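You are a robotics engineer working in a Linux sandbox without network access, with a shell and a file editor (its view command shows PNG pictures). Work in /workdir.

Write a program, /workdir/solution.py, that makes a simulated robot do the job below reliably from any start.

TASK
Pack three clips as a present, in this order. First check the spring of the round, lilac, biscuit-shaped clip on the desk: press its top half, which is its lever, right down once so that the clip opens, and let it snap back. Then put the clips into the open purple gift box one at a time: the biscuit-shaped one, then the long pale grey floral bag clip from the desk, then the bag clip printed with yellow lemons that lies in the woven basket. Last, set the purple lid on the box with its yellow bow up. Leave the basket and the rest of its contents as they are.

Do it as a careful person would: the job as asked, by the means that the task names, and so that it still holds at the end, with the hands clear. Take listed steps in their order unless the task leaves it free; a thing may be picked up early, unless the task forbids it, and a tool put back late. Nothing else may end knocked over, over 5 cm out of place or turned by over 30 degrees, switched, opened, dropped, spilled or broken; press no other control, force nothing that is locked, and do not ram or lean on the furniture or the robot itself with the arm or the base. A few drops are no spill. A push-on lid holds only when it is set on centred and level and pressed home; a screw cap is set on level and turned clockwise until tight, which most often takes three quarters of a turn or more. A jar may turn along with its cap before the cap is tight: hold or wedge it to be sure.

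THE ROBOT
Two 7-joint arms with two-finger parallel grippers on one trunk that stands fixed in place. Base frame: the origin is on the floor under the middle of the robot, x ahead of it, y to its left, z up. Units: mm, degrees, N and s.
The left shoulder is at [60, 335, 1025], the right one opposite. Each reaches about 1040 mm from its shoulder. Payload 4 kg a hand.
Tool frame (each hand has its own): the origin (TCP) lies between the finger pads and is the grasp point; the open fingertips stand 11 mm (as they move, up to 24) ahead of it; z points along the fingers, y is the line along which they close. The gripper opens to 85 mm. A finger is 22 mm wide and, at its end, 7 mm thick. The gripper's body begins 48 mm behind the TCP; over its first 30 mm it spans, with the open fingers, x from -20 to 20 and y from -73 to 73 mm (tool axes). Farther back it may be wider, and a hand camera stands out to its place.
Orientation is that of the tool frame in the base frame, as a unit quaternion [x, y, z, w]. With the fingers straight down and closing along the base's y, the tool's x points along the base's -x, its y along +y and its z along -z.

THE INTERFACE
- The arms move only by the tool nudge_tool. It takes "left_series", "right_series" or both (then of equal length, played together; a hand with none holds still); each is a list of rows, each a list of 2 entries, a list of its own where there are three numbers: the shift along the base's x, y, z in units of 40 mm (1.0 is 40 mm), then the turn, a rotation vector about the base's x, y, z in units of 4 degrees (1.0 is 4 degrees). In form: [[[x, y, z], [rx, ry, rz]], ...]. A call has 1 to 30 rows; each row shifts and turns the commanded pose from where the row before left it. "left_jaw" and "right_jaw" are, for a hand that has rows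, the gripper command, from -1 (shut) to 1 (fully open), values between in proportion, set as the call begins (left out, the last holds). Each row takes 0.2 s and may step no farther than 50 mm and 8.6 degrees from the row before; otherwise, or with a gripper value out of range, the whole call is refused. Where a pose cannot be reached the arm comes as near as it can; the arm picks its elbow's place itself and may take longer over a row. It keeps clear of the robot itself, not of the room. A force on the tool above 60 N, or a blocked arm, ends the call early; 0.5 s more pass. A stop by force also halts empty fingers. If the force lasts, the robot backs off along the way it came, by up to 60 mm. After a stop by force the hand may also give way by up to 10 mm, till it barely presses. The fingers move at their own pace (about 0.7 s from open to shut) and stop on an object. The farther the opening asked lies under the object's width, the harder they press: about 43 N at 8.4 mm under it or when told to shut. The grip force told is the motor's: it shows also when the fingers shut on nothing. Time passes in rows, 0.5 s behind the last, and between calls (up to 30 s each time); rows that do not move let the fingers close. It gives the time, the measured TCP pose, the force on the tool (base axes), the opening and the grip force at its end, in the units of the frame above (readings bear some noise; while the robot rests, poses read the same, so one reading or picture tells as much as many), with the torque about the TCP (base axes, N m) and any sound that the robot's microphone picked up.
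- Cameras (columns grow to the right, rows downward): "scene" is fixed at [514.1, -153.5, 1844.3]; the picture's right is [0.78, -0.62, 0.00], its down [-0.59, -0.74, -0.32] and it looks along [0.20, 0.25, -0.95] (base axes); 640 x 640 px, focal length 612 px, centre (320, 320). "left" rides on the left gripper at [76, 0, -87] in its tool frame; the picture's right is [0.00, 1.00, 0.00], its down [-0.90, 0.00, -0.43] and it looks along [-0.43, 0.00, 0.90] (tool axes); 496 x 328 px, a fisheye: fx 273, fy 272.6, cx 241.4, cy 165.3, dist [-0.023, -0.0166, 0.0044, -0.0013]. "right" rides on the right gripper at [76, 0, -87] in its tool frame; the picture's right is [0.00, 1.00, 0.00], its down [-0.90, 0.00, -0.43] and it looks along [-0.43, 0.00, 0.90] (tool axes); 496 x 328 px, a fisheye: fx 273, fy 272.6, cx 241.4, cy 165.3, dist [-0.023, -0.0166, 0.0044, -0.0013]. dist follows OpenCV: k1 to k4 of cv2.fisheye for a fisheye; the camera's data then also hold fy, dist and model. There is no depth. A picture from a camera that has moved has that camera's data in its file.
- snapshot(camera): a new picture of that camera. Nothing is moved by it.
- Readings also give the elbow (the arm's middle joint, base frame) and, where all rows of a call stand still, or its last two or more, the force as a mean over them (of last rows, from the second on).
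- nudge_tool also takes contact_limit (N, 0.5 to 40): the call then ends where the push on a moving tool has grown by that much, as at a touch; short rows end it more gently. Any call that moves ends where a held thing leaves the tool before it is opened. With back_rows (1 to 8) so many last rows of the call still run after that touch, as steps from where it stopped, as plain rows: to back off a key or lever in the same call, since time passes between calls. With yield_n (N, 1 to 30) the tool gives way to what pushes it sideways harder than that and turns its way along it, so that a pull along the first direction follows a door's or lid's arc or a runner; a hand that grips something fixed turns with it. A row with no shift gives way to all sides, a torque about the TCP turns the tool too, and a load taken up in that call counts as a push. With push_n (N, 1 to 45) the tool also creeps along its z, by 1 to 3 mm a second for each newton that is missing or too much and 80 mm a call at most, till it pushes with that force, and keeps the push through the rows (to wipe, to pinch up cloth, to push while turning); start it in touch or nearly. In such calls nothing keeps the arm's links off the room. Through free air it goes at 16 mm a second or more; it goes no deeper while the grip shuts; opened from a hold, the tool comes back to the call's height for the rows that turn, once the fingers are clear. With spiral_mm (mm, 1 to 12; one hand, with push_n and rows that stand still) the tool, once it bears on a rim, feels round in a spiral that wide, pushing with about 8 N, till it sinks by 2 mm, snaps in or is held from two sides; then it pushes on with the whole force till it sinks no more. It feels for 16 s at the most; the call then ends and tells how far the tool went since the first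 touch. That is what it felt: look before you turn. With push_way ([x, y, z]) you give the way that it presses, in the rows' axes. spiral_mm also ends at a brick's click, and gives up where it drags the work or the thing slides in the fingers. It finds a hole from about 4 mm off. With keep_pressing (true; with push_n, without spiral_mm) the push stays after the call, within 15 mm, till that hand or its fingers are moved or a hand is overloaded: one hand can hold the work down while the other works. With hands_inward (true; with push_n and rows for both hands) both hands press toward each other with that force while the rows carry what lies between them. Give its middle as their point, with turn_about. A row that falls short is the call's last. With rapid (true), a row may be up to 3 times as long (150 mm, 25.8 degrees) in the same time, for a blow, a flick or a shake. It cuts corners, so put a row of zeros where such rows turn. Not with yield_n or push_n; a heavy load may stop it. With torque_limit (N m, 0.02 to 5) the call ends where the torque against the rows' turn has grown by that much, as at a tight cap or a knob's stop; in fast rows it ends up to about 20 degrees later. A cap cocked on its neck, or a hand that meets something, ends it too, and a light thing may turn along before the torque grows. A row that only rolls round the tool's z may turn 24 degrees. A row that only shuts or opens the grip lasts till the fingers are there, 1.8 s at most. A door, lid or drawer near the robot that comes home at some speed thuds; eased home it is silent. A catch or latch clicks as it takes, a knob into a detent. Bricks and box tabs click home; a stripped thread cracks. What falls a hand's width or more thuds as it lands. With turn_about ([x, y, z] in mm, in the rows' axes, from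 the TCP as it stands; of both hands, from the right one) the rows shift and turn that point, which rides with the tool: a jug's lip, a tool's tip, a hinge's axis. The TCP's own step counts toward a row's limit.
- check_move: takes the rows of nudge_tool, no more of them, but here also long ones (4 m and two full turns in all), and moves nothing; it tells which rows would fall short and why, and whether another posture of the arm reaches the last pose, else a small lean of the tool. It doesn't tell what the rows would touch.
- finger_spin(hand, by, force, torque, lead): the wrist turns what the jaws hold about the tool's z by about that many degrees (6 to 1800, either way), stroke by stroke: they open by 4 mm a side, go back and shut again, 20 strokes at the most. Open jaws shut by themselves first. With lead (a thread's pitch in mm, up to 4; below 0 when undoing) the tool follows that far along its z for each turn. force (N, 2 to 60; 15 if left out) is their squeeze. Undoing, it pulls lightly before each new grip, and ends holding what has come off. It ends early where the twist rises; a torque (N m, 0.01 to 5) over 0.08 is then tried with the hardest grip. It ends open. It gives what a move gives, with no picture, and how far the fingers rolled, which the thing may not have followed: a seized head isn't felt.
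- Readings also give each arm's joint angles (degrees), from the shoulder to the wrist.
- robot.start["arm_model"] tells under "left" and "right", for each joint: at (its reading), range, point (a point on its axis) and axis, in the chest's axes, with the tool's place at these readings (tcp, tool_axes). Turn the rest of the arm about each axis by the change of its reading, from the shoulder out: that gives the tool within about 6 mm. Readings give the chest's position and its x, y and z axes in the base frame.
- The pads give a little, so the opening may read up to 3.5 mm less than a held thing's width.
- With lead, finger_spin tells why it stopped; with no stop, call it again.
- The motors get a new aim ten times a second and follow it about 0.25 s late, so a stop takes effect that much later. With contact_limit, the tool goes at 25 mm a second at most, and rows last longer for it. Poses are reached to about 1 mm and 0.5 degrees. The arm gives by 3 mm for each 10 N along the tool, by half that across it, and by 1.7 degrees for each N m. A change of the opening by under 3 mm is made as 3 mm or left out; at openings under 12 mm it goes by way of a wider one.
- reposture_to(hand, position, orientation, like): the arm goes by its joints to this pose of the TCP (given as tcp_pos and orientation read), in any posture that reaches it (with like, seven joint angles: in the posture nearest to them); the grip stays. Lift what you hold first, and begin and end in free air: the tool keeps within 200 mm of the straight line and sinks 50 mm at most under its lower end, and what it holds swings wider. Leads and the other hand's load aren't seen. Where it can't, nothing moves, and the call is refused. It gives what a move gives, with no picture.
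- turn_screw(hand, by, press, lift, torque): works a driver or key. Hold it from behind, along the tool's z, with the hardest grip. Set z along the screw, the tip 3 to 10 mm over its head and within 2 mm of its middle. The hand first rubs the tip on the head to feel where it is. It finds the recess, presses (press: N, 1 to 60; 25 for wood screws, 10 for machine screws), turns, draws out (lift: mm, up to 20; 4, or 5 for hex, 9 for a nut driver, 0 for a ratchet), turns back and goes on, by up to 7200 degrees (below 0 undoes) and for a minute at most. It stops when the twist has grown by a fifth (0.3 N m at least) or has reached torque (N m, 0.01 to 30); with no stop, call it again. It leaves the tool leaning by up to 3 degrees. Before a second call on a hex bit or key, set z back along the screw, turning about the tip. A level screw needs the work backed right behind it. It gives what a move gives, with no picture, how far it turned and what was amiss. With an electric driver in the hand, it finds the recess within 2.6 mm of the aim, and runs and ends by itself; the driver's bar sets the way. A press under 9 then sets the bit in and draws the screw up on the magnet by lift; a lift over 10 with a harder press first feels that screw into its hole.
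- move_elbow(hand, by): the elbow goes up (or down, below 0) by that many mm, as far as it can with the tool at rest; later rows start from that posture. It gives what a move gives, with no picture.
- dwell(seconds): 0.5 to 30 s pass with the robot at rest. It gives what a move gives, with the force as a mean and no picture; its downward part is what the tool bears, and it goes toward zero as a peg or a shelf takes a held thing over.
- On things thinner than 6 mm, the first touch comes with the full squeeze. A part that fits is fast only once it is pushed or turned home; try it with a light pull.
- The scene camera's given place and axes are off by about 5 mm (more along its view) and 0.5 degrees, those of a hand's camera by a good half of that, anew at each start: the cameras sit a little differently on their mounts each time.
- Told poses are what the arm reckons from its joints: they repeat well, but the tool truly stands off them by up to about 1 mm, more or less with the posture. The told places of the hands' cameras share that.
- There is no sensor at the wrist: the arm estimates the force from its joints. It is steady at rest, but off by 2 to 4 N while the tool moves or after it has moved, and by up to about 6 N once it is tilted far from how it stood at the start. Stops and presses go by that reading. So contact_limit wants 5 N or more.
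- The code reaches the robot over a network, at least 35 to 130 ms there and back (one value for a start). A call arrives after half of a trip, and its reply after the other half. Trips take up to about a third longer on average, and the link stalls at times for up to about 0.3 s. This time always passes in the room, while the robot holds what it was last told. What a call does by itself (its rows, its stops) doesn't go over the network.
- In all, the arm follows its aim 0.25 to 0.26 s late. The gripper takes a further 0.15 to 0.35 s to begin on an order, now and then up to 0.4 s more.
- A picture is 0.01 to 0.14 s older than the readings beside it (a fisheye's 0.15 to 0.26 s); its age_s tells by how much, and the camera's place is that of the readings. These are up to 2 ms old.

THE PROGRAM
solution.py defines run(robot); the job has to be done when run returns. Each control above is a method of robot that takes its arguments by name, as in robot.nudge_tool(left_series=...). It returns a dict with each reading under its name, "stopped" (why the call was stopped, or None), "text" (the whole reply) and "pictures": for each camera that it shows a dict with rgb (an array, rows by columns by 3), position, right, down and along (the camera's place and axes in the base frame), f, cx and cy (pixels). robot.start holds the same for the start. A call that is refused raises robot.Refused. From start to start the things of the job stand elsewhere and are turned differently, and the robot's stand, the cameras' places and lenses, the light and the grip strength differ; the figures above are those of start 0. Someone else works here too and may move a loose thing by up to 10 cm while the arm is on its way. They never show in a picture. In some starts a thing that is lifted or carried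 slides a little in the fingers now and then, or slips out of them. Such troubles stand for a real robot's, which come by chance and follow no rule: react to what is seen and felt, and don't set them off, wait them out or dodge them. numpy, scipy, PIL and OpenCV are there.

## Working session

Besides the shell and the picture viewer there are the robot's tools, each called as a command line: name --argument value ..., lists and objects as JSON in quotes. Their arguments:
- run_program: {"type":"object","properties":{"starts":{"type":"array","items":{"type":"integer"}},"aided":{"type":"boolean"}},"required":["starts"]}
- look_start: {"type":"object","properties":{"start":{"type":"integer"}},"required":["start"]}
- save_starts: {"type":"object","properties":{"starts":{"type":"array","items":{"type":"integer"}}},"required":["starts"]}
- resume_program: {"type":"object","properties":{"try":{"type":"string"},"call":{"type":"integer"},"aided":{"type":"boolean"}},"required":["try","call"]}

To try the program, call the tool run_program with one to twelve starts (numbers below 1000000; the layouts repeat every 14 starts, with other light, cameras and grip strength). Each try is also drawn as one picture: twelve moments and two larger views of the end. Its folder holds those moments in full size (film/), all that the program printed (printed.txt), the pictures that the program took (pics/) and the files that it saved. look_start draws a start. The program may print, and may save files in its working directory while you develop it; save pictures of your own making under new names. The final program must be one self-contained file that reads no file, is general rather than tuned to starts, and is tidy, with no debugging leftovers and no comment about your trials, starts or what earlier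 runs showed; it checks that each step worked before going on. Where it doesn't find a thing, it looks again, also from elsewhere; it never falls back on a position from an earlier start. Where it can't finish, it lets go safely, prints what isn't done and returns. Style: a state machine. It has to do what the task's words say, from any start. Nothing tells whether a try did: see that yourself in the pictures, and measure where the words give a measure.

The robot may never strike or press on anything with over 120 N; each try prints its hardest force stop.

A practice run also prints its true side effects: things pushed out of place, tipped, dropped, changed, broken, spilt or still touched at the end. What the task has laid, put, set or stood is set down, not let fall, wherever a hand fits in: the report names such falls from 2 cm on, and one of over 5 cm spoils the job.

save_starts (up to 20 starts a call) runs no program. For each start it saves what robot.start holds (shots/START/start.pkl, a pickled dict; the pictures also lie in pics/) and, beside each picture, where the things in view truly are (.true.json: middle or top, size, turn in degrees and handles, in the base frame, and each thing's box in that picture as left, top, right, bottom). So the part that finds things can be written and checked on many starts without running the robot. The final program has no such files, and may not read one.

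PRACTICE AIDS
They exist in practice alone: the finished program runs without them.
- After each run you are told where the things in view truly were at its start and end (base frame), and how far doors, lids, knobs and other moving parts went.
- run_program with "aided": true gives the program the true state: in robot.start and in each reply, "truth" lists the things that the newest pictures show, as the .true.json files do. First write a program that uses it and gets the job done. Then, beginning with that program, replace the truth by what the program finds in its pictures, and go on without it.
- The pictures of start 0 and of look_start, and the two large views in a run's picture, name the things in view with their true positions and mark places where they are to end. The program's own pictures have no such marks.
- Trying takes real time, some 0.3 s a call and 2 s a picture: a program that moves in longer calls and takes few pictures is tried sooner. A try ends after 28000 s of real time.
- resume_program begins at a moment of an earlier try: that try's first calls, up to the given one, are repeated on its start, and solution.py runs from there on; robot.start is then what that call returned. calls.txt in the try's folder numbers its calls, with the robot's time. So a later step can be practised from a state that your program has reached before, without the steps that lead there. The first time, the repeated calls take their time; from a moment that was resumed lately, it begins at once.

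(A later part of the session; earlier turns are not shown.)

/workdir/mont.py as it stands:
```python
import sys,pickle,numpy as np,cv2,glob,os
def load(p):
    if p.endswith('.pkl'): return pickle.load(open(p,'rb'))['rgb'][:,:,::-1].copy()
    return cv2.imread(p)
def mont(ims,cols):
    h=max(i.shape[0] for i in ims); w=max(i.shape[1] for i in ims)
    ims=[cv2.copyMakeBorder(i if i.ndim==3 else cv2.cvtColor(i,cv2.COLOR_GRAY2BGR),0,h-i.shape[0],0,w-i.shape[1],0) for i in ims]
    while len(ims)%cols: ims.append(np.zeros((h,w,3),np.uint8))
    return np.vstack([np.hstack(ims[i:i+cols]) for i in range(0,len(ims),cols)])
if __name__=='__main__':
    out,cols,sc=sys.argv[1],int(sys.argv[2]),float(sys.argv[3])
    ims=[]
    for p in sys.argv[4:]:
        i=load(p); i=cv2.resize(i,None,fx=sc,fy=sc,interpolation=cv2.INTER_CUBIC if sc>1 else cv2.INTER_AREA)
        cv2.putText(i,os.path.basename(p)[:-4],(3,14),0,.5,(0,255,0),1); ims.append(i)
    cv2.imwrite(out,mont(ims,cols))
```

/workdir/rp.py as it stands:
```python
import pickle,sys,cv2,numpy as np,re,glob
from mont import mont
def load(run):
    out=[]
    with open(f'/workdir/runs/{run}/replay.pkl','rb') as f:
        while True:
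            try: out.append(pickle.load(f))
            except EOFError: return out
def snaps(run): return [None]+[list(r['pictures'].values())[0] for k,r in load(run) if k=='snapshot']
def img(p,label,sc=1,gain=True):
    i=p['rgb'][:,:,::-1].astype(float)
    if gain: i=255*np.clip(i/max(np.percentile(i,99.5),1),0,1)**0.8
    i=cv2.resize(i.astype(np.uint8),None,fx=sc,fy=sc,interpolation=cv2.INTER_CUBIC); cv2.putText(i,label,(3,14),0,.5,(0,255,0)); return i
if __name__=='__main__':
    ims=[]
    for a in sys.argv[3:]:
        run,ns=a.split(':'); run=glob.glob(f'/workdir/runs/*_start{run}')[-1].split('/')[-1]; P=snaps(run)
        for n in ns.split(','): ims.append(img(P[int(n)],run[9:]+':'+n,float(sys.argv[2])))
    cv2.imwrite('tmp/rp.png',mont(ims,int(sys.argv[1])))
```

```bash
cd /workdir; for s in 104 106 107 110; do echo == $s; sed -n '/^{/p' runs/010_start$s/log.txt; sed -n '/^CALIBRATE/,$p' runs/010_start$s/log.txt | head -$([ $s = 106 ] && echo 75 || echo 16) | cut -c1-150; done; python rp.py 4 0.7 104:1 106:1 107:1 110:1
```

```text
== 104
{'basket': '(1011.3 250.9 760.0 y-2.9 t0.0)', 'lid': '(703.7 -494.7 760.0 y134.5 t0.0)', 'gift box': '(713.5 -165.1 760.0 y73.0 t0.0)', 'biscuit clip': '(670.4 96.7 760.0 y-0.0 t0.0)', 'grey floral clip': '(853.8 -184.0 760.0 y64.1 t0.0)', 'lemon clip': '(885.1 286.3 769.0 y23.2 t0.0)'}
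CALIBRATE ['lever']
    17.0 r n10 [662.7, -164.7, 935.6] h0 l15 F[-2.0, 1.8, -0.4] g85.2/0.0 q[74, 33, 58, -38]  
    snap 2 right
      find gift box (709.5 -167.3 760.5 y72.8 t0.0) d4.6 0.80/1.00
    19.6 r n9 [682.6, -123.3, 943.5] h-60 l15 F[-1.4, 0.7, 0.1] g85.2/0.0 q[45, 27, 83, -92]  
    snap 3 right
      find gift box (707.7 -168.4 760.5 y72.8 t0.0) d2.1 0.79/0.97
    22.8 r n12 [660.0, -180.8, 903.3] h15 l15 F[-0.6, 1.1, 0.0] g85.2/0.1 q[79, 34, 52, -22]  
    snap 4 right
      find gift box (709.3 -166.2 760.6 y72.8 t0.0) d1.1 0.80/0.87
    26.0 r n12 [708.5, -218.5, 941.3] h90 l15 F[-0.8, 1.4, 0.5] g85.2/0.2 q[42, 36, 86, 68]  
    snap 5 right
      find gift box (707.8 -163.9 760.6 y72.7 t0.0) d3.8 0.81/1.00
      fit calibrate gift box (707.1 -166.2 760.0 y72.7 t0.0) d2.6 0.81/1.00
    29.5 r n13 [400.2, -419.0, 1031.8] h0 l0 F[1.5, 2.7, 0.5] g85.2/0.1 q[100, 10, 72, 4]  
    REPOSTURE
== 106
{'basket': '(945.7 244.7 760.0 y0.9 t0.0)', 'lid': '(720.9 -525.9 760.0 y101.4 t0.0)', 'gift box': '(1008.5 -221.8 760.0 y-1.5 t0.0)', 'biscuit clip': '(551.8 112.5 760.0 y0.0 t0.0)', 'grey floral clip': '(796.2 -188.6 760.0 y-52.3 t0.0)', 'lemon clip': '(825.8 279.7 769.0 y20.4 t0.0)'}
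CALIBRATE ['lever']
    snap 2 scene
    18.0 l n13 [868.9, 242.9, 930.6] h0 l22 F[0.2, -0.2, -0.9] g85.1/0.0 q[21, 13, 71, -10]  
    snap 3 left
      find gift box (955.3 139.2 760.0 y87.9 t0.0) d115.0 0.33/0.99
    21.4 l n13 [399.5, 419.9, 1030.0] h0 l1 F[-1.7, -0.5, -0.1] g85.1/0.1 q[102, 2, 70, 13]  
    22.8 r n4 [468.8, -479.4, 937.0] h-0 l15 F[-0.1, 1.2, -0.1] g85.1/0.1 q[113, -23, 41, 44]  
    snap 4 right
      find gift box (417.1 -478.0 760.0 y0.1 t0.0) d102.9 0.32/0.95
    24.9 r n7 [468.8, -239.7, 935.6] h0 l15 F[-0.8, 0.9, -0.6] g85.1/0.0 q[116, -4, 36, -9]  
    snap 5 right
      find gift box (417.5 -299.8 760.0 y0.4 t0.0) d118.7 0.37/0.77
    27.1 r n7 [468.8, -0.3, 936.6] h0 l15 F[1.0, -0.5, -1.1] g85.1/0.1 q[94, 0, 48, -41]  
    snap 6 right
      find gift box (417.1 87.1 760.0 y0.1 t0.0) d134.8 0.45/0.73
    29.2 r n7 [468.6, 239.3, 937.2] h-0 l15 F[0.0, -0.4, -1.6] g85.1/0.0 q[41, -5, 76, -55]  
    snap 7 right
      find gift box (417.1 287.6 760.1 y0.1 t0.0) d113.4 0.44/0.77
    33.6 r n18 [728.9, -479.8, 936.7] h-0 l15 F[1.0, -0.9, -1.7] g85.1/0.0 q[59, -14, 61, 21]  
    snap 8 right
      find gift box (681.4 -511.4 759.9 y16.6 t0.0) d103.5 0.26/0.79
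    35.9 r n7 [728.6, -239.6, 936.5] h0 l15 F[0.7, -0.3, -0.5] g85.1/0.1 q[63, -10, 59, -2]  
    snap 9 right
      find gift box (715.7 -318.0 760.0 y11.8 t0.0) d101.1 0.26/0.81
    38.0 r n7 [728.7, 0.4, 935.9] h0 l15 F[0.7, -0.6, -2.4] g85.1/0.1 q[33, -8, 76, -25]  
    snap 10 right
      find gift box (863.0 129.5 760.0 y-42.4 t0.0) d153.8 0.28/0.60
    41.6 r n14 [399.5, -418.5, 1030.5] h0 l0 F[0.0, 0.1, -1.4] g85.1/0.1 q[102, -3, 71, 19]  
    44.4 l n10 [729.0, 239.4, 936.5] h0 l15 F[1.5, -0.5, 2.0] g85.1/0.1 q[61, 14, 60, -16]  
    snap 11 left
      find gift box (818.1 269.0 760.0 y-7.4 t0.0) d47.9 0.30/0.70
Setback in CALIBRATE: the gift box is nowhere to be seen
RECOVER ['lever']
CALIBRATE ['lever']
    47.0 l n10 [399.6, 418.4, 1030.1] h-0 l0 F[-0.1, -0.3, -0.3] g85.1/0.1 q[102, 2, 71, 13]  
    snap 12 scene
    52.5 r n21 [417.1, 373.7, 969.2] h55 l32 F[0.9, -2.9, -3.1] g85.1/0.1 q[52, 3, 46, -8]  ['right hand out of reach, approached as far as the arm ca
Setback in CALIBRATE: the right hand was stopped: stopped in row 21 (right hand): the arm was blocked (hand on the other arm); the commanded pose is n
RECOVER ['lever']
CALIBRATE ['lever']
    53.6 l n3 [401.9, 424.7, 1031.9] h1 l1 F[1.6, 12.8, 2.2] g84.0/0.1 q[101, 3, 71, 12]  ['stops so far: 1']
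    55.1 r n4 [417.9, 390.6, 976.7] h57 l31 F[-0.3, -0.2, -0.7] g85.1/0.0 q[45, 4, 52, -8]  ['right hand out of reach, approached as far as the arm ca
Setback in CALIBRATE: the right hand was stopped: stopped in row 3 (right hand): the arm was blocked (hand on the other arm); the commanded pose is no
RECOVER ['lever']
CALIBRATE ['lever']
    56.1 l n2 [401.5, 431.5, 1034.9] h1 l1 F[3.7, 27.1, 6.4] g82.5/0.1 q[100, 1, 72, 15]  ['stops so far: 2']
    57.3 r n4 [413.2, 381.9, 976.5] h58 l27 F[-0.9, -0.2, -1.3] g85.1/0.0 q[40, 4, 59, -7]  ['right hand out of reach, approached as far as the arm ca
Setback in CALIBRATE: the right hand was stopped: stopped in row 3 (right hand): the arm was blocked (hand on the other arm); the commanded pose is no
RECOVER ['lever']
CALIBRATE ['lever']
    58.3 l n2 [402.8, 429.8, 1040.7] h0 l2 F[2.7, 27.1, 10.0] g84.0/0.0 q[99, 0, 73, 16]  ['stops so far: 3']
    59.5 r n4 [412.7, 381.0, 979.3] h58 l26 F[-0.8, 1.1, -1.1] g85.1/0.0 q[38, 4, 61, -7]  ['right hand out of reach, approached as far as the arm can
Setback in CALIBRATE: the right hand was stopped: stopped in row 3 (right hand): the arm was blocked (hand on the other arm); the commanded pose is no
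RECOVER ['lever']
CALIBRATE ['lever']
    60.6 l n2 [402.3, 429.7, 1037.8] h1 l2 F[2.5, 26.4, 9.6] g84.0/0.1 q[100, 0, 72, 16]  ['stops so far: 4']
    61.9 r n4 [410.6, 384.0, 980.1] h58 l26 F[0.2, 0.2, -5.0] g85.1/0.1 q[36, 3, 62, -6]  ['right hand out of reach, approached as far as the arm can:
Setback in CALIBRATE: the right hand was stopped: stopped in row 3 (right hand): the arm was blocked (hand on the other arm); the commanded pose is no
RECOVER ['lever']
CALIBRATE ['lever']
    62.8 l n2 [403.6, 432.8, 1038.9] h1 l1 F[4.5, 27.0, 13.0] g83.6/0.1 q[99, 0, 72, 16]  ['stops so far: 5']
    64.0 r n4 [410.0, 380.8, 981.6] h58 l24 F[-0.9, 0.1, -6.0] g85.1/0.1 q[31, 3, 68, -7]  ['right hand out of reach, approached as far as the arm can
Setback in CALIBRATE: the right hand was stopped: stopped in row 3 (right hand): the arm was blocked (hand on the other arm); the commanded pose is no
RECOVER ['lever']
CALIBRATE ['lever']
    65.0 l n2 [403.2, 432.3, 1039.2] h1 l2 F[4.5, 29.9, 13.9] g82.8/0.1 q[99, 0, 73, 16]  ['stops so far: 6']
    66.1 r n4 [409.1, 377.9, 988.8] h58 l25 F[-1.4, -0.2, -3.1] g85.1/0.1 q[34, 3, 66, -7]  ['right hand out of reach, approached as far as the arm ca
Setback in CALIBRATE: the right hand was stopped: stopped in row 3 (right hand): the arm was blocked (hand on the other arm); the commanded pose is no
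RECOVER ['lever']
CALIBRATE ['lever']
    67.1 l n2 [403.4, 432.4, 1036.5] h1 l1 F[1.3, 26.1, 13.3] g83.2/0.0 q[100, 1, 72, 14]  ['stops so far: 7']
    68.3 r n4 [408.9, 385.4, 979.4] h58 l25 F[-2.2, 1.0, -2.6] g85.1/0.0 q[32, 3, 67, -7]  ['right hand out of reach, approached as far as the arm can
Setback in CALIBRATE: the right hand was stopped: stopped in row 4 (right hand): the arm was blocked (hand on the other arm); the commanded pose is no
RECOVER ['lever']
CALIBRATE ['lever']
== 107
{'basket': '(937.5 205.6 760.0 y1.5 t0.0)', 'lid': '(720.7 -495.8 760.0 y37.9 t0.0)', 'gift box': '(535.7 -119.8 760.0 y74.5 t0.0)', 'biscuit clip': '(555.5 37.2 760.0 y-0.1 t0.0)', 'grey floral clip': '(819.0 -209.7 760.0 y161.9 t0.0)', 'lemon clip': '(819.4 252.4 769.0 y22.0 t0.0)'}
CALIBRATE ['lever']
    16.5 r n9 [484.3, -119.2, 936.2] h0 l15 F[-0.3, 1.8, 1.4] g85.2/0.1 q[104, 28, 45, -54]  
    snap 2 right
      find gift box (424.2 0.4 760.0 y89.9 t0.0) d163.9 0.37/0.67
    19.1 r n9 [399.3, -418.4, 1030.3] h-0 l0 F[1.6, 0.7, -1.2] g85.2/0.0 q[101, 4, 71, 10]  
    snap 3 scene
    21.9 r n9 [484.3, -119.8, 935.6] h0 l15 F[-1.2, 0.3, 0.7] g85.2/0.0 q[104, 28, 46, -54]  
    snap 4 right
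      find gift box (424.8 -1.2 760.0 y89.9 t0.0) d162.4 0.37/0.67
    24.7 r n9 [400.7, -419.4, 1030.7] h0 l0 F[1.4, 1.2, 0.5] g85.2/0.1 q[101, 4, 71, 11]  
    27.4 l n10 [770.7, 463.0, 935.6] h-0 l15 F[0.1, 0.8, 0.1] g85.2/0.0 q[47, -24, 69, 22]  
    snap 5 left
      find gift box (849.0 484.7 760.0 y3.7 t0.0) d34.7 0.40/0.77
    30.4 l n10 [399.8, 419.5, 1030.7] h-0 l0 F[1.0, 0.2, -0.2] g85.2/0.1 q[102, -4, 71, 20]  
    31.8 r n4 [469.0, -480.3, 936.2] h-0 l15 F[0.1, -1.3, -0.2] g85.2/0.1 q[112, 3, 38, 19]  
    snap 6 right
== 110
{'basket': '(1001.3 256.8 760.0 y-2.6 t0.0)', 'lid': '(759.4 -418.9 760.0 y160.3 t0.0)', 'gift box': '(594.8 -57.3 760.0 y56.9 t0.0)', 'biscuit clip': '(727.2 -11.8 760.0 y-0.1 t0.0)', 'grey floral clip': '(778.9 -186.6 760.0 y154.5 t0.0)', 'lemon clip': '(876.2 294.5 769.0 y21.6 t0.0)'}
CALIBRATE ['lever']
    16.9 r n10 [543.5, -57.1, 936.1] h-0 l15 F[0.7, -0.8, -2.3] g85.1/0.1 q[89, 27, 52, -53]  
    snap 2 right
      find gift box (475.7 -128.5 760.0 y90.5 t0.0) d138.7 0.46/0.60
    19.8 r n10 [400.1, -419.0, 1029.5] h-0 l0 F[0.0, -1.5, -2.6] g85.1/0.2 q[101, 3, 71, 11]  
    snap 3 scene
    22.9 r n10 [543.7, -56.9, 936.8] h0 l15 F[0.8, -0.9, -2.4] g85.1/0.0 q[88, 27, 53, -53]  
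    snap 4 right
      find gift box (596.5 -62.2 760.0 y56.9 t0.0) d5.1 0.32/0.95
    26.1 r n12 [861.2, -387.7, 929.8] h-0 l22 F[0.0, -0.3, -1.2] g85.1/0.0 q[29, 24, 68, -2]  
    snap 5 right
      find gift box (938.5 -502.6 760.0 y89.9 t0.0) d122.0 0.19/1.00
    29.4 r n12 [400.1, -417.7, 1030.8] h-0 l0 F[0.7, -0.5, -2.2] g85.1/0.1 q[101, 6, 71, 8]  
    33.3 l n15 [934.1, 191.2, 934.1] h20 l36 F[-0.6, 0.0, -1.0] g85.1/0.0 q[20, -14, 57, -24]  
    snap 6 left
      find gift box (953.0 259.0 760.0 y83.2 t0.0) d24.7 0.44/0.86
```

View /workdir/tmp/rp.png

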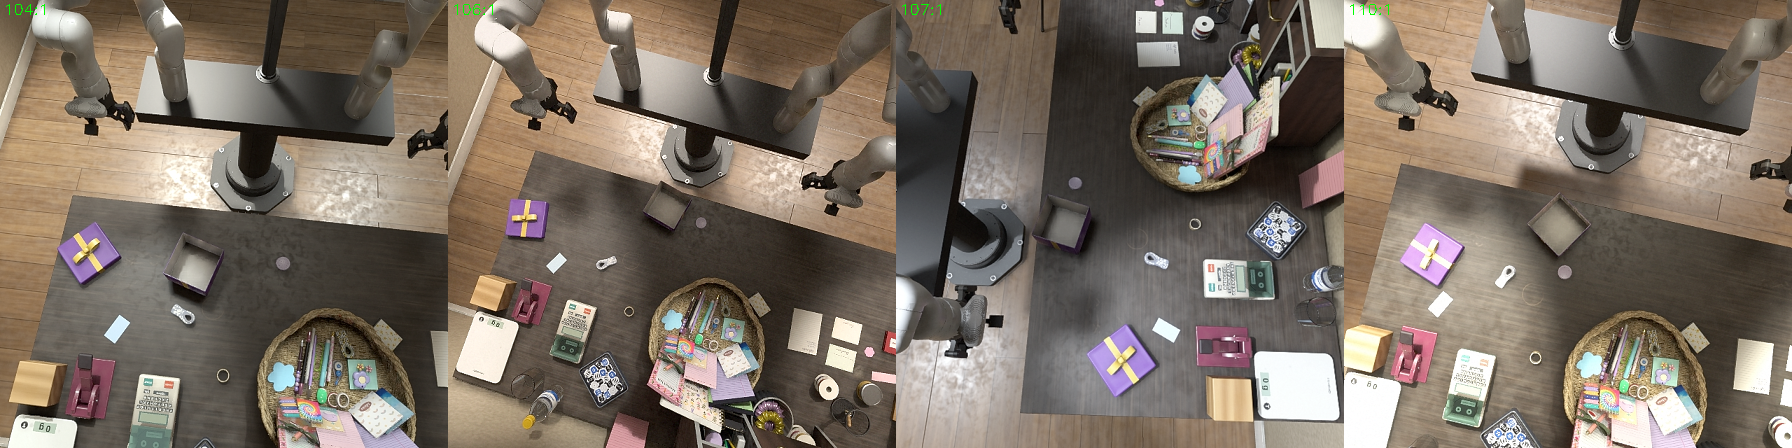

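```bash
cd /workdir && wc -l src/*.py && cat src/a_head.py src/b_geom.py
```

```text
   50 src/a_head.py
  231 src/b_geom.py
  223 src/c_plan.py
  157 src/d_arms.py
  342 src/e_vision.py
  193 src/f_eyes.py
  327 src/g_job.py
 1523 total
"""Pack three clips as a present.

A state machine presses the biscuit clip's lever once, lays the three clips in the gift box and
sets the lid on. The scene camera finds things roughly; the hand cameras, calibrated on the way,
measure them before every grasp and after every step. After a setback, such as a thing that
has been moved or has slipped, the thing is looked for again and the step is repeated.

Units are mm, degrees and N; places are in the base frame unless a name says otherwise.
"""
import math
from dataclasses import dataclass, replace
from enum import Enum, auto

import cv2
import numpy as np
from scipy.spatial.transform import Rotation

# The room and the things of the job.
DESK_Z = 760.0
DESK_AREA = ((380.0, 1040.0), (-660.0, 480.0))
CLEAR_Z, TRAVEL_Z, LID_TRAVEL_Z = DESK_Z + 115, DESK_Z + 155, DESK_Z + 190
BOX_HALF, BOX_INNER, BOX_HEIGHT, BOX_FLOOR = 65.0, 63.0, 96.5, 4.0
LID_HALF, LID_HEIGHT, LID_SEAT, RIBBON_HALF = 69.0, 30.0, 68.5, 9.0
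BOW_TOP, BOW_SKEW, KNOT_WIDTH = 52.0, 5.0, 17.0
BISCUIT_RADIUS, LEVER_RESTING, LEVER_DOWN = 20.5, 10.5, 9.5
BASKET_RADIUS, BASKET_RIM, BASKET_FLOOR = 208.0, 72.0, 9.0
# Half of a bag clip's outline, as (along, across) from the jaw end to the ring end.
CLIP_SIDE = np.array([(-37.5, 0), (-37.2, 7), (-36, 11.5), (-33, 13.3), (-27, 13.5), (-18, 13),
                      (-9, 12.7), (-1, 13.6), (7, 15.5), (14, 16.8), (21, 17), (27, 15.4),
                      (32, 12), (35.7, 7), (37.5, 0)])
BISCUIT, GREY, LEMON = 'biscuit clip', 'grey floral clip', 'lemon clip'
BOX, LID, BASKET, LEVER = 'gift box', 'lid', 'basket', 'lever'
CLIPS = (BISCUIT, GREY, LEMON)
# Half length, half width and height; a lid's height is that of its flat top.
SIZE = {BISCUIT: (BISCUIT_RADIUS, BISCUIT_RADIUS, 15.0), GREY: (37.5, 17.0, 21.0),
        LEMON: (37.5, 17.0, 21.0), BOX: (BOX_HALF, BOX_HALF, BOX_HEIGHT),
        LID: (LID_HALF, LID_HALF, LID_HEIGHT)}

# The robot.
HANDS = ('left', 'right')
SHOULDER = {'left': np.array([60.0, 335, 1025]), 'right': np.array([60.0, -335, 1025])}
UPPER_ARM, FOREARM, HAND_LENGTH, WRIST_REACH = 420.8, 314.4, 309.5, 728.0
PARKED_JOINTS = [-14.0, 8.0, 0.0, 102.0, 0.0, 71.0, 14.0]
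FULL_GAP, FINGER_THICK, FINGER_HALF = 85.0, 7.5, 11.0
CAMERA_AT = np.array([76.4, 0.0, -86.7])
CAMERA_AXES = np.array([[0, -0.9026, -0.4305], [1, 0, 0], [0, -0.4305, 0.9026]])
ROW_MM, ROW_DEGREES, ROWS_PER_CALL, TOUCH = 45.0, 8.0, 30, 8.0
NEAR = 30.0     # height over a grasp from which the last picture is taken
UP = np.array([0.0, 0.0, 1.0])


# ---------------------------------------------------------------- geometry

def turn(vector):
    """Rotation matrices of rotation vectors given in degrees."""
    vector = np.asarray(vector, float)
    matrices = Rotation.from_rotvec(vector.reshape(-1, 3), degrees=True).as_matrix()
    return matrices.reshape(vector.shape + (3,))


def turn_z(angle):
    return turn(np.multiply.outer(angle, UP))


def rotation_vector(matrix):
    return Rotation.from_matrix(matrix).as_rotvec(degrees=True)


def wrap(angle, period=360.0):
    return (angle + period / 2) % period - period / 2


def bearing(vector):
    return np.degrees(np.arctan2(vector[..., 1], vector[..., 0]))


def direction(angle):
    angle = np.radians(angle)
    return np.stack([np.cos(angle), np.sin(angle), 0 * angle], -1)


def grid(*axes):
    """Every combination of the axes' values, as one flat array for each axis."""
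    return [a.ravel() for a in np.meshgrid(*[np.asarray(a, float) for a in axes], indexing='ij')]


@dataclass(frozen=True, eq=False)
class Pose:
    """A frame: its origin and its axes, as columns. Both may be stacks."""
    at: np.ndarray
    axes: np.ndarray

    @staticmethod
    def flat(x, y, z, yaw):
        return Pose(np.array([x, y, z], float), turn_z(float(yaw)))

    @property
    def yaw(self):
        return float(bearing(self.axes[:, 0]))

    @property
    def tilt(self):
        return math.degrees(math.acos(min(1.0, self.axes[2, 2])))

    def __matmul__(self, other):
        return Pose(self.at + (self.axes @ other.at[..., None])[..., 0], self.axes @ other.axes)

    def __getitem__(self, index):
        return Pose(self.at[index], self.axes[index])

    def inverse(self):
        back = np.swapaxes(self.axes, -1, -2)
        return Pose(-(back @ self.at[..., None])[..., 0], back)

    def apply(self, points):
        return np.asarray(points, float) @ np.swapaxes(self.axes, -1, -2) + self.at[..., None, :]

    def local(self, points):
        return (np.asarray(points, float) - self.at) @ self.axes

    def shifted(self, by):
        return Pose(self.at + by, self.axes)

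    def at_height(self, z):
        return self.shifted(UP * (z - self.at[2]))

    def level(self):
        return Pose.flat(*self.at, self.yaw)

    def nudged(self, step):
        """Moved by step[:3] and turned by step[3:], both along its own axes."""
        return self @ Pose(np.asarray(step[:3], float), turn(step[3:]))

    def distance(self, other):
        return float(np.linalg.norm((self.at - other.at)[:2]))


def turned_like(pose, model, symmetry):
    """Of the poses that look the same, the one that is turned most like a model."""
    return pose.nudged([0, 0, 0, 0, 0, symmetry * round((model.yaw - pose.yaw) / symmetry)])


def tool_axes(heading, pitch=0.0, roll=0.0):
    """Fingers down with the camera on the side of `heading`; pitch swings the tips that way."""
    heading, pitch, roll = np.broadcast_arrays(heading, pitch, roll)
    return (turn_z(heading) @ turn(np.multiply.outer(roll, [1, 0, 0]))
            @ turn(np.multiply.outer(pitch, [0, -1, 0])) @ np.diag([1.0, -1.0, -1.0]))


def split_lean(axes):
    """A tool orientation as its heading and the rotation vector that leans it off the vertical."""
    axis = np.cross(-UP, axes[..., 2])
    size = np.linalg.norm(axis, axis=-1, keepdims=True)
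    lean = axis / (size + 1e-12) * np.degrees(np.arctan2(size, -axes[..., 2, 2:]))
    return bearing((turn(-lean) @ axes)[..., 0]), lean


def wrist_offset(hand, tool):
    return tool.at - HAND_LENGTH * tool.axes[..., 2] - SHOULDER[hand]


def in_reach(hand, tool):
    """Whether the arm, elbow up, takes these poses clear of its limits and of a straight wrist."""
    wrist = wrist_offset(hand, tool)
    span = np.linalg.norm(wrist, axis=-1, keepdims=True)
    out = wrist / span
    up = UP - out[..., 2:] * out
    up /= np.linalg.norm(up, axis=-1, keepdims=True)
    along = (UPPER_ARM ** 2 + span ** 2 - FOREARM ** 2) / (2 * span)
    elbow = along * out + np.sqrt(np.maximum(UPPER_ARM ** 2 - along ** 2, 0)) * up
    forearm = ((wrist - elbow)[..., None, :] @ tool.axes)[..., 0, :] / FOREARM
    bend = np.degrees(np.arccos(np.clip(forearm[..., 2], -1, 1)))
    outward = (tool.axes[..., 2] * np.cross(np.cross(UP, out), wrist - elbow)).sum(-1) > 0
    swing = wrap(split_lean(tool.axes)[0] - bearing(wrist))
    return ((span[..., 0] <= WRIST_REACH) & (span[..., 0] > 330) & outward & (bend > 24)
            & (bend < 108) & (np.abs(bearing(forearm)) < 150) & (np.abs(swing) < 150))


def lean_into_reach(hand, tool):
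    """The same pose, leaned outward as far as the arm's length demands."""
    axis = np.cross(direction(bearing(tool.at - SHOULDER[hand])), UP)
    leaned = Pose(tool.at, turn(np.outer(np.arange(0, 60, 0.25), axis)) @ tool.axes)
    span = np.linalg.norm(wrist_offset(hand, leaned), axis=-1)
    return Pose(tool.at, leaned.axes[np.argmin(np.maximum(span, WRIST_REACH + 0.5))])


def fingertip(gap):
    """How far the fingertips stand ahead of the TCP at an opening."""
    return math.sqrt(57.5 ** 2 - (37 - (FULL_GAP - gap) / 2) ** 2) - 33


def gripper_hull(gap):
    """Points on the outside of the hand, in the tool frame; the first eight are the tips."""
    half, tip = gap / 2, fingertip(gap)
    outer = half + FINGER_THICK
    knuckle = np.array([14, half + 30, tip - 46])
    crank = np.array([14, 63 + gap * 0.1, -66 - gap * 0.3])
    quarter = [(FINGER_HALF, half, tip), (FINGER_HALF, outer, tip), (FINGER_HALF, outer, tip - 16),
               (FINGER_HALF, outer + 3, tip - 32), (14, half + 23, tip - 39),
               (20, half + 13, tip - 42), *np.linspace(knuckle, crank, 6), (20, 40, -60),
               (20, 40, -85)]
    points = [(a * x, b * y, z) for x, y, z in quarter for a in (1, -1) for b in (1, -1)]
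    for side in (1, -1):
        points += [(x, 17 * side, z) for x, z in ((-55, -85), (-55, -103), (-55, -121))]
        points += [(x, 14 * side, z) for x, z in ((66, -94), (88, -84), (101, -107))]
        points += [(x, 46 * side, -141) for x in (45, 83)]
    for z, radius in ((-105, 39), (-130, 40), (-160, 42), (-200, 44)):
        points += list(radius * direction(np.arange(0, 360, 45.0)) + z * UP)
    return np.array(points, float)


def clip_half_width(along):
    return np.interp(along, CLIP_SIDE[:, 0], CLIP_SIDE[:, 1], left=-99, right=-99)


def clip_top(name, along):
    """Height of a lying clip's back; the lever rises toward the clip's +x."""
    return 11.5 + 0.14 * along if name == BISCUIT else 13.0 + 0.2 * along


def clip_underside(name):
    if name == BISCUIT:
        return np.vstack([BISCUIT_RADIUS * direction(np.arange(0, 360, 30.0)), np.zeros(3)])
    side = CLIP_SIDE[[2, 5, 7, 9, 11, 13]]
    flat = np.vstack([side, side * [1, -1], side[[0, 1, 2, 5]] * [1, 0]])
    return np.c_[flat, np.zeros(len(flat))]


def height_over(name, pose, points, margin):
    """Height of a lying clip's back under the points, or -inf where they pass beside it."""
    local = pose.local(points)
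    if name == BISCUIT:
        over = np.hypot(local[..., 0], local[..., 1]) < BISCUIT_RADIUS + margin
    else:
        along = local[..., 0] * 37 / (37.5 + margin)
        over = np.abs(local[..., 1]) < clip_half_width(along) + margin
    return np.where(over, pose.at[2] + clip_top(name, local[..., 0]), -np.inf)


def above_and_beside(beside, above):
    """Distance to an upright obstacle from the distances to its side and to its top."""
    return np.where((beside > 0) & (above > 0), np.hypot(beside, above), np.maximum(beside, above))


def clearance(points, name, pose):
    """Distance from the points to a thing that stands on the desk; below 0 inside it."""
    local = pose.local(points)
    x, y, z = local[..., 0], local[..., 1], local[..., 2]
    if name == BASKET:
        outside = np.hypot(x, y) - BASKET_RADIUS
        wall = above_and_beside(np.abs(outside + 15) - 15, z - BASKET_RIM)
        # Notebooks lean against the wall in the basket's far half.
        notebooks = np.maximum(np.maximum(outside - 30, 10 - x), (z - BASKET_RIM - 1.5 * x) / 1.8)
        return np.minimum(wall, notebooks)
    if name == BISCUIT:
        return above_and_beside(np.hypot(x, y) - BISCUIT_RADIUS, z - 15)
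    half_x, half_y, top = SIZE[name]
    beside = above_and_beside(np.abs(x) - half_x, np.abs(y) - half_y)
    return above_and_beside(beside, z - (BOW_TOP if name == LID else top))


def least_clearance(points, things):
    """For each set of points, the least distance to any of the things."""
    room = np.full(points.shape[:-2], 99.0)
    for name, pose in things.items():
        room = np.minimum(room, clearance(points, name, pose).min(-1))
    return room



def block(name):
    """Points on the edges of the block that holds a thing, in its own frame."""
    half_x, half_y, top = SIZE[name]
    along, side, z = grid(np.linspace(-1, 1, 9), [-1, 1], [0, top])
    return np.vstack([np.c_[along * half_x, side * half_y, z], np.c_[side * half_x, along * half_y, z]])


def sight_cost(eyes, target, things):
    """A cost that grows as the things come between each eye and a target."""
    line = np.moveaxis(np.linspace(target + 10 * UP, eyes, 12), 0, -2)
    return np.maximum(16 - least_clearance(line, things), 0)
```

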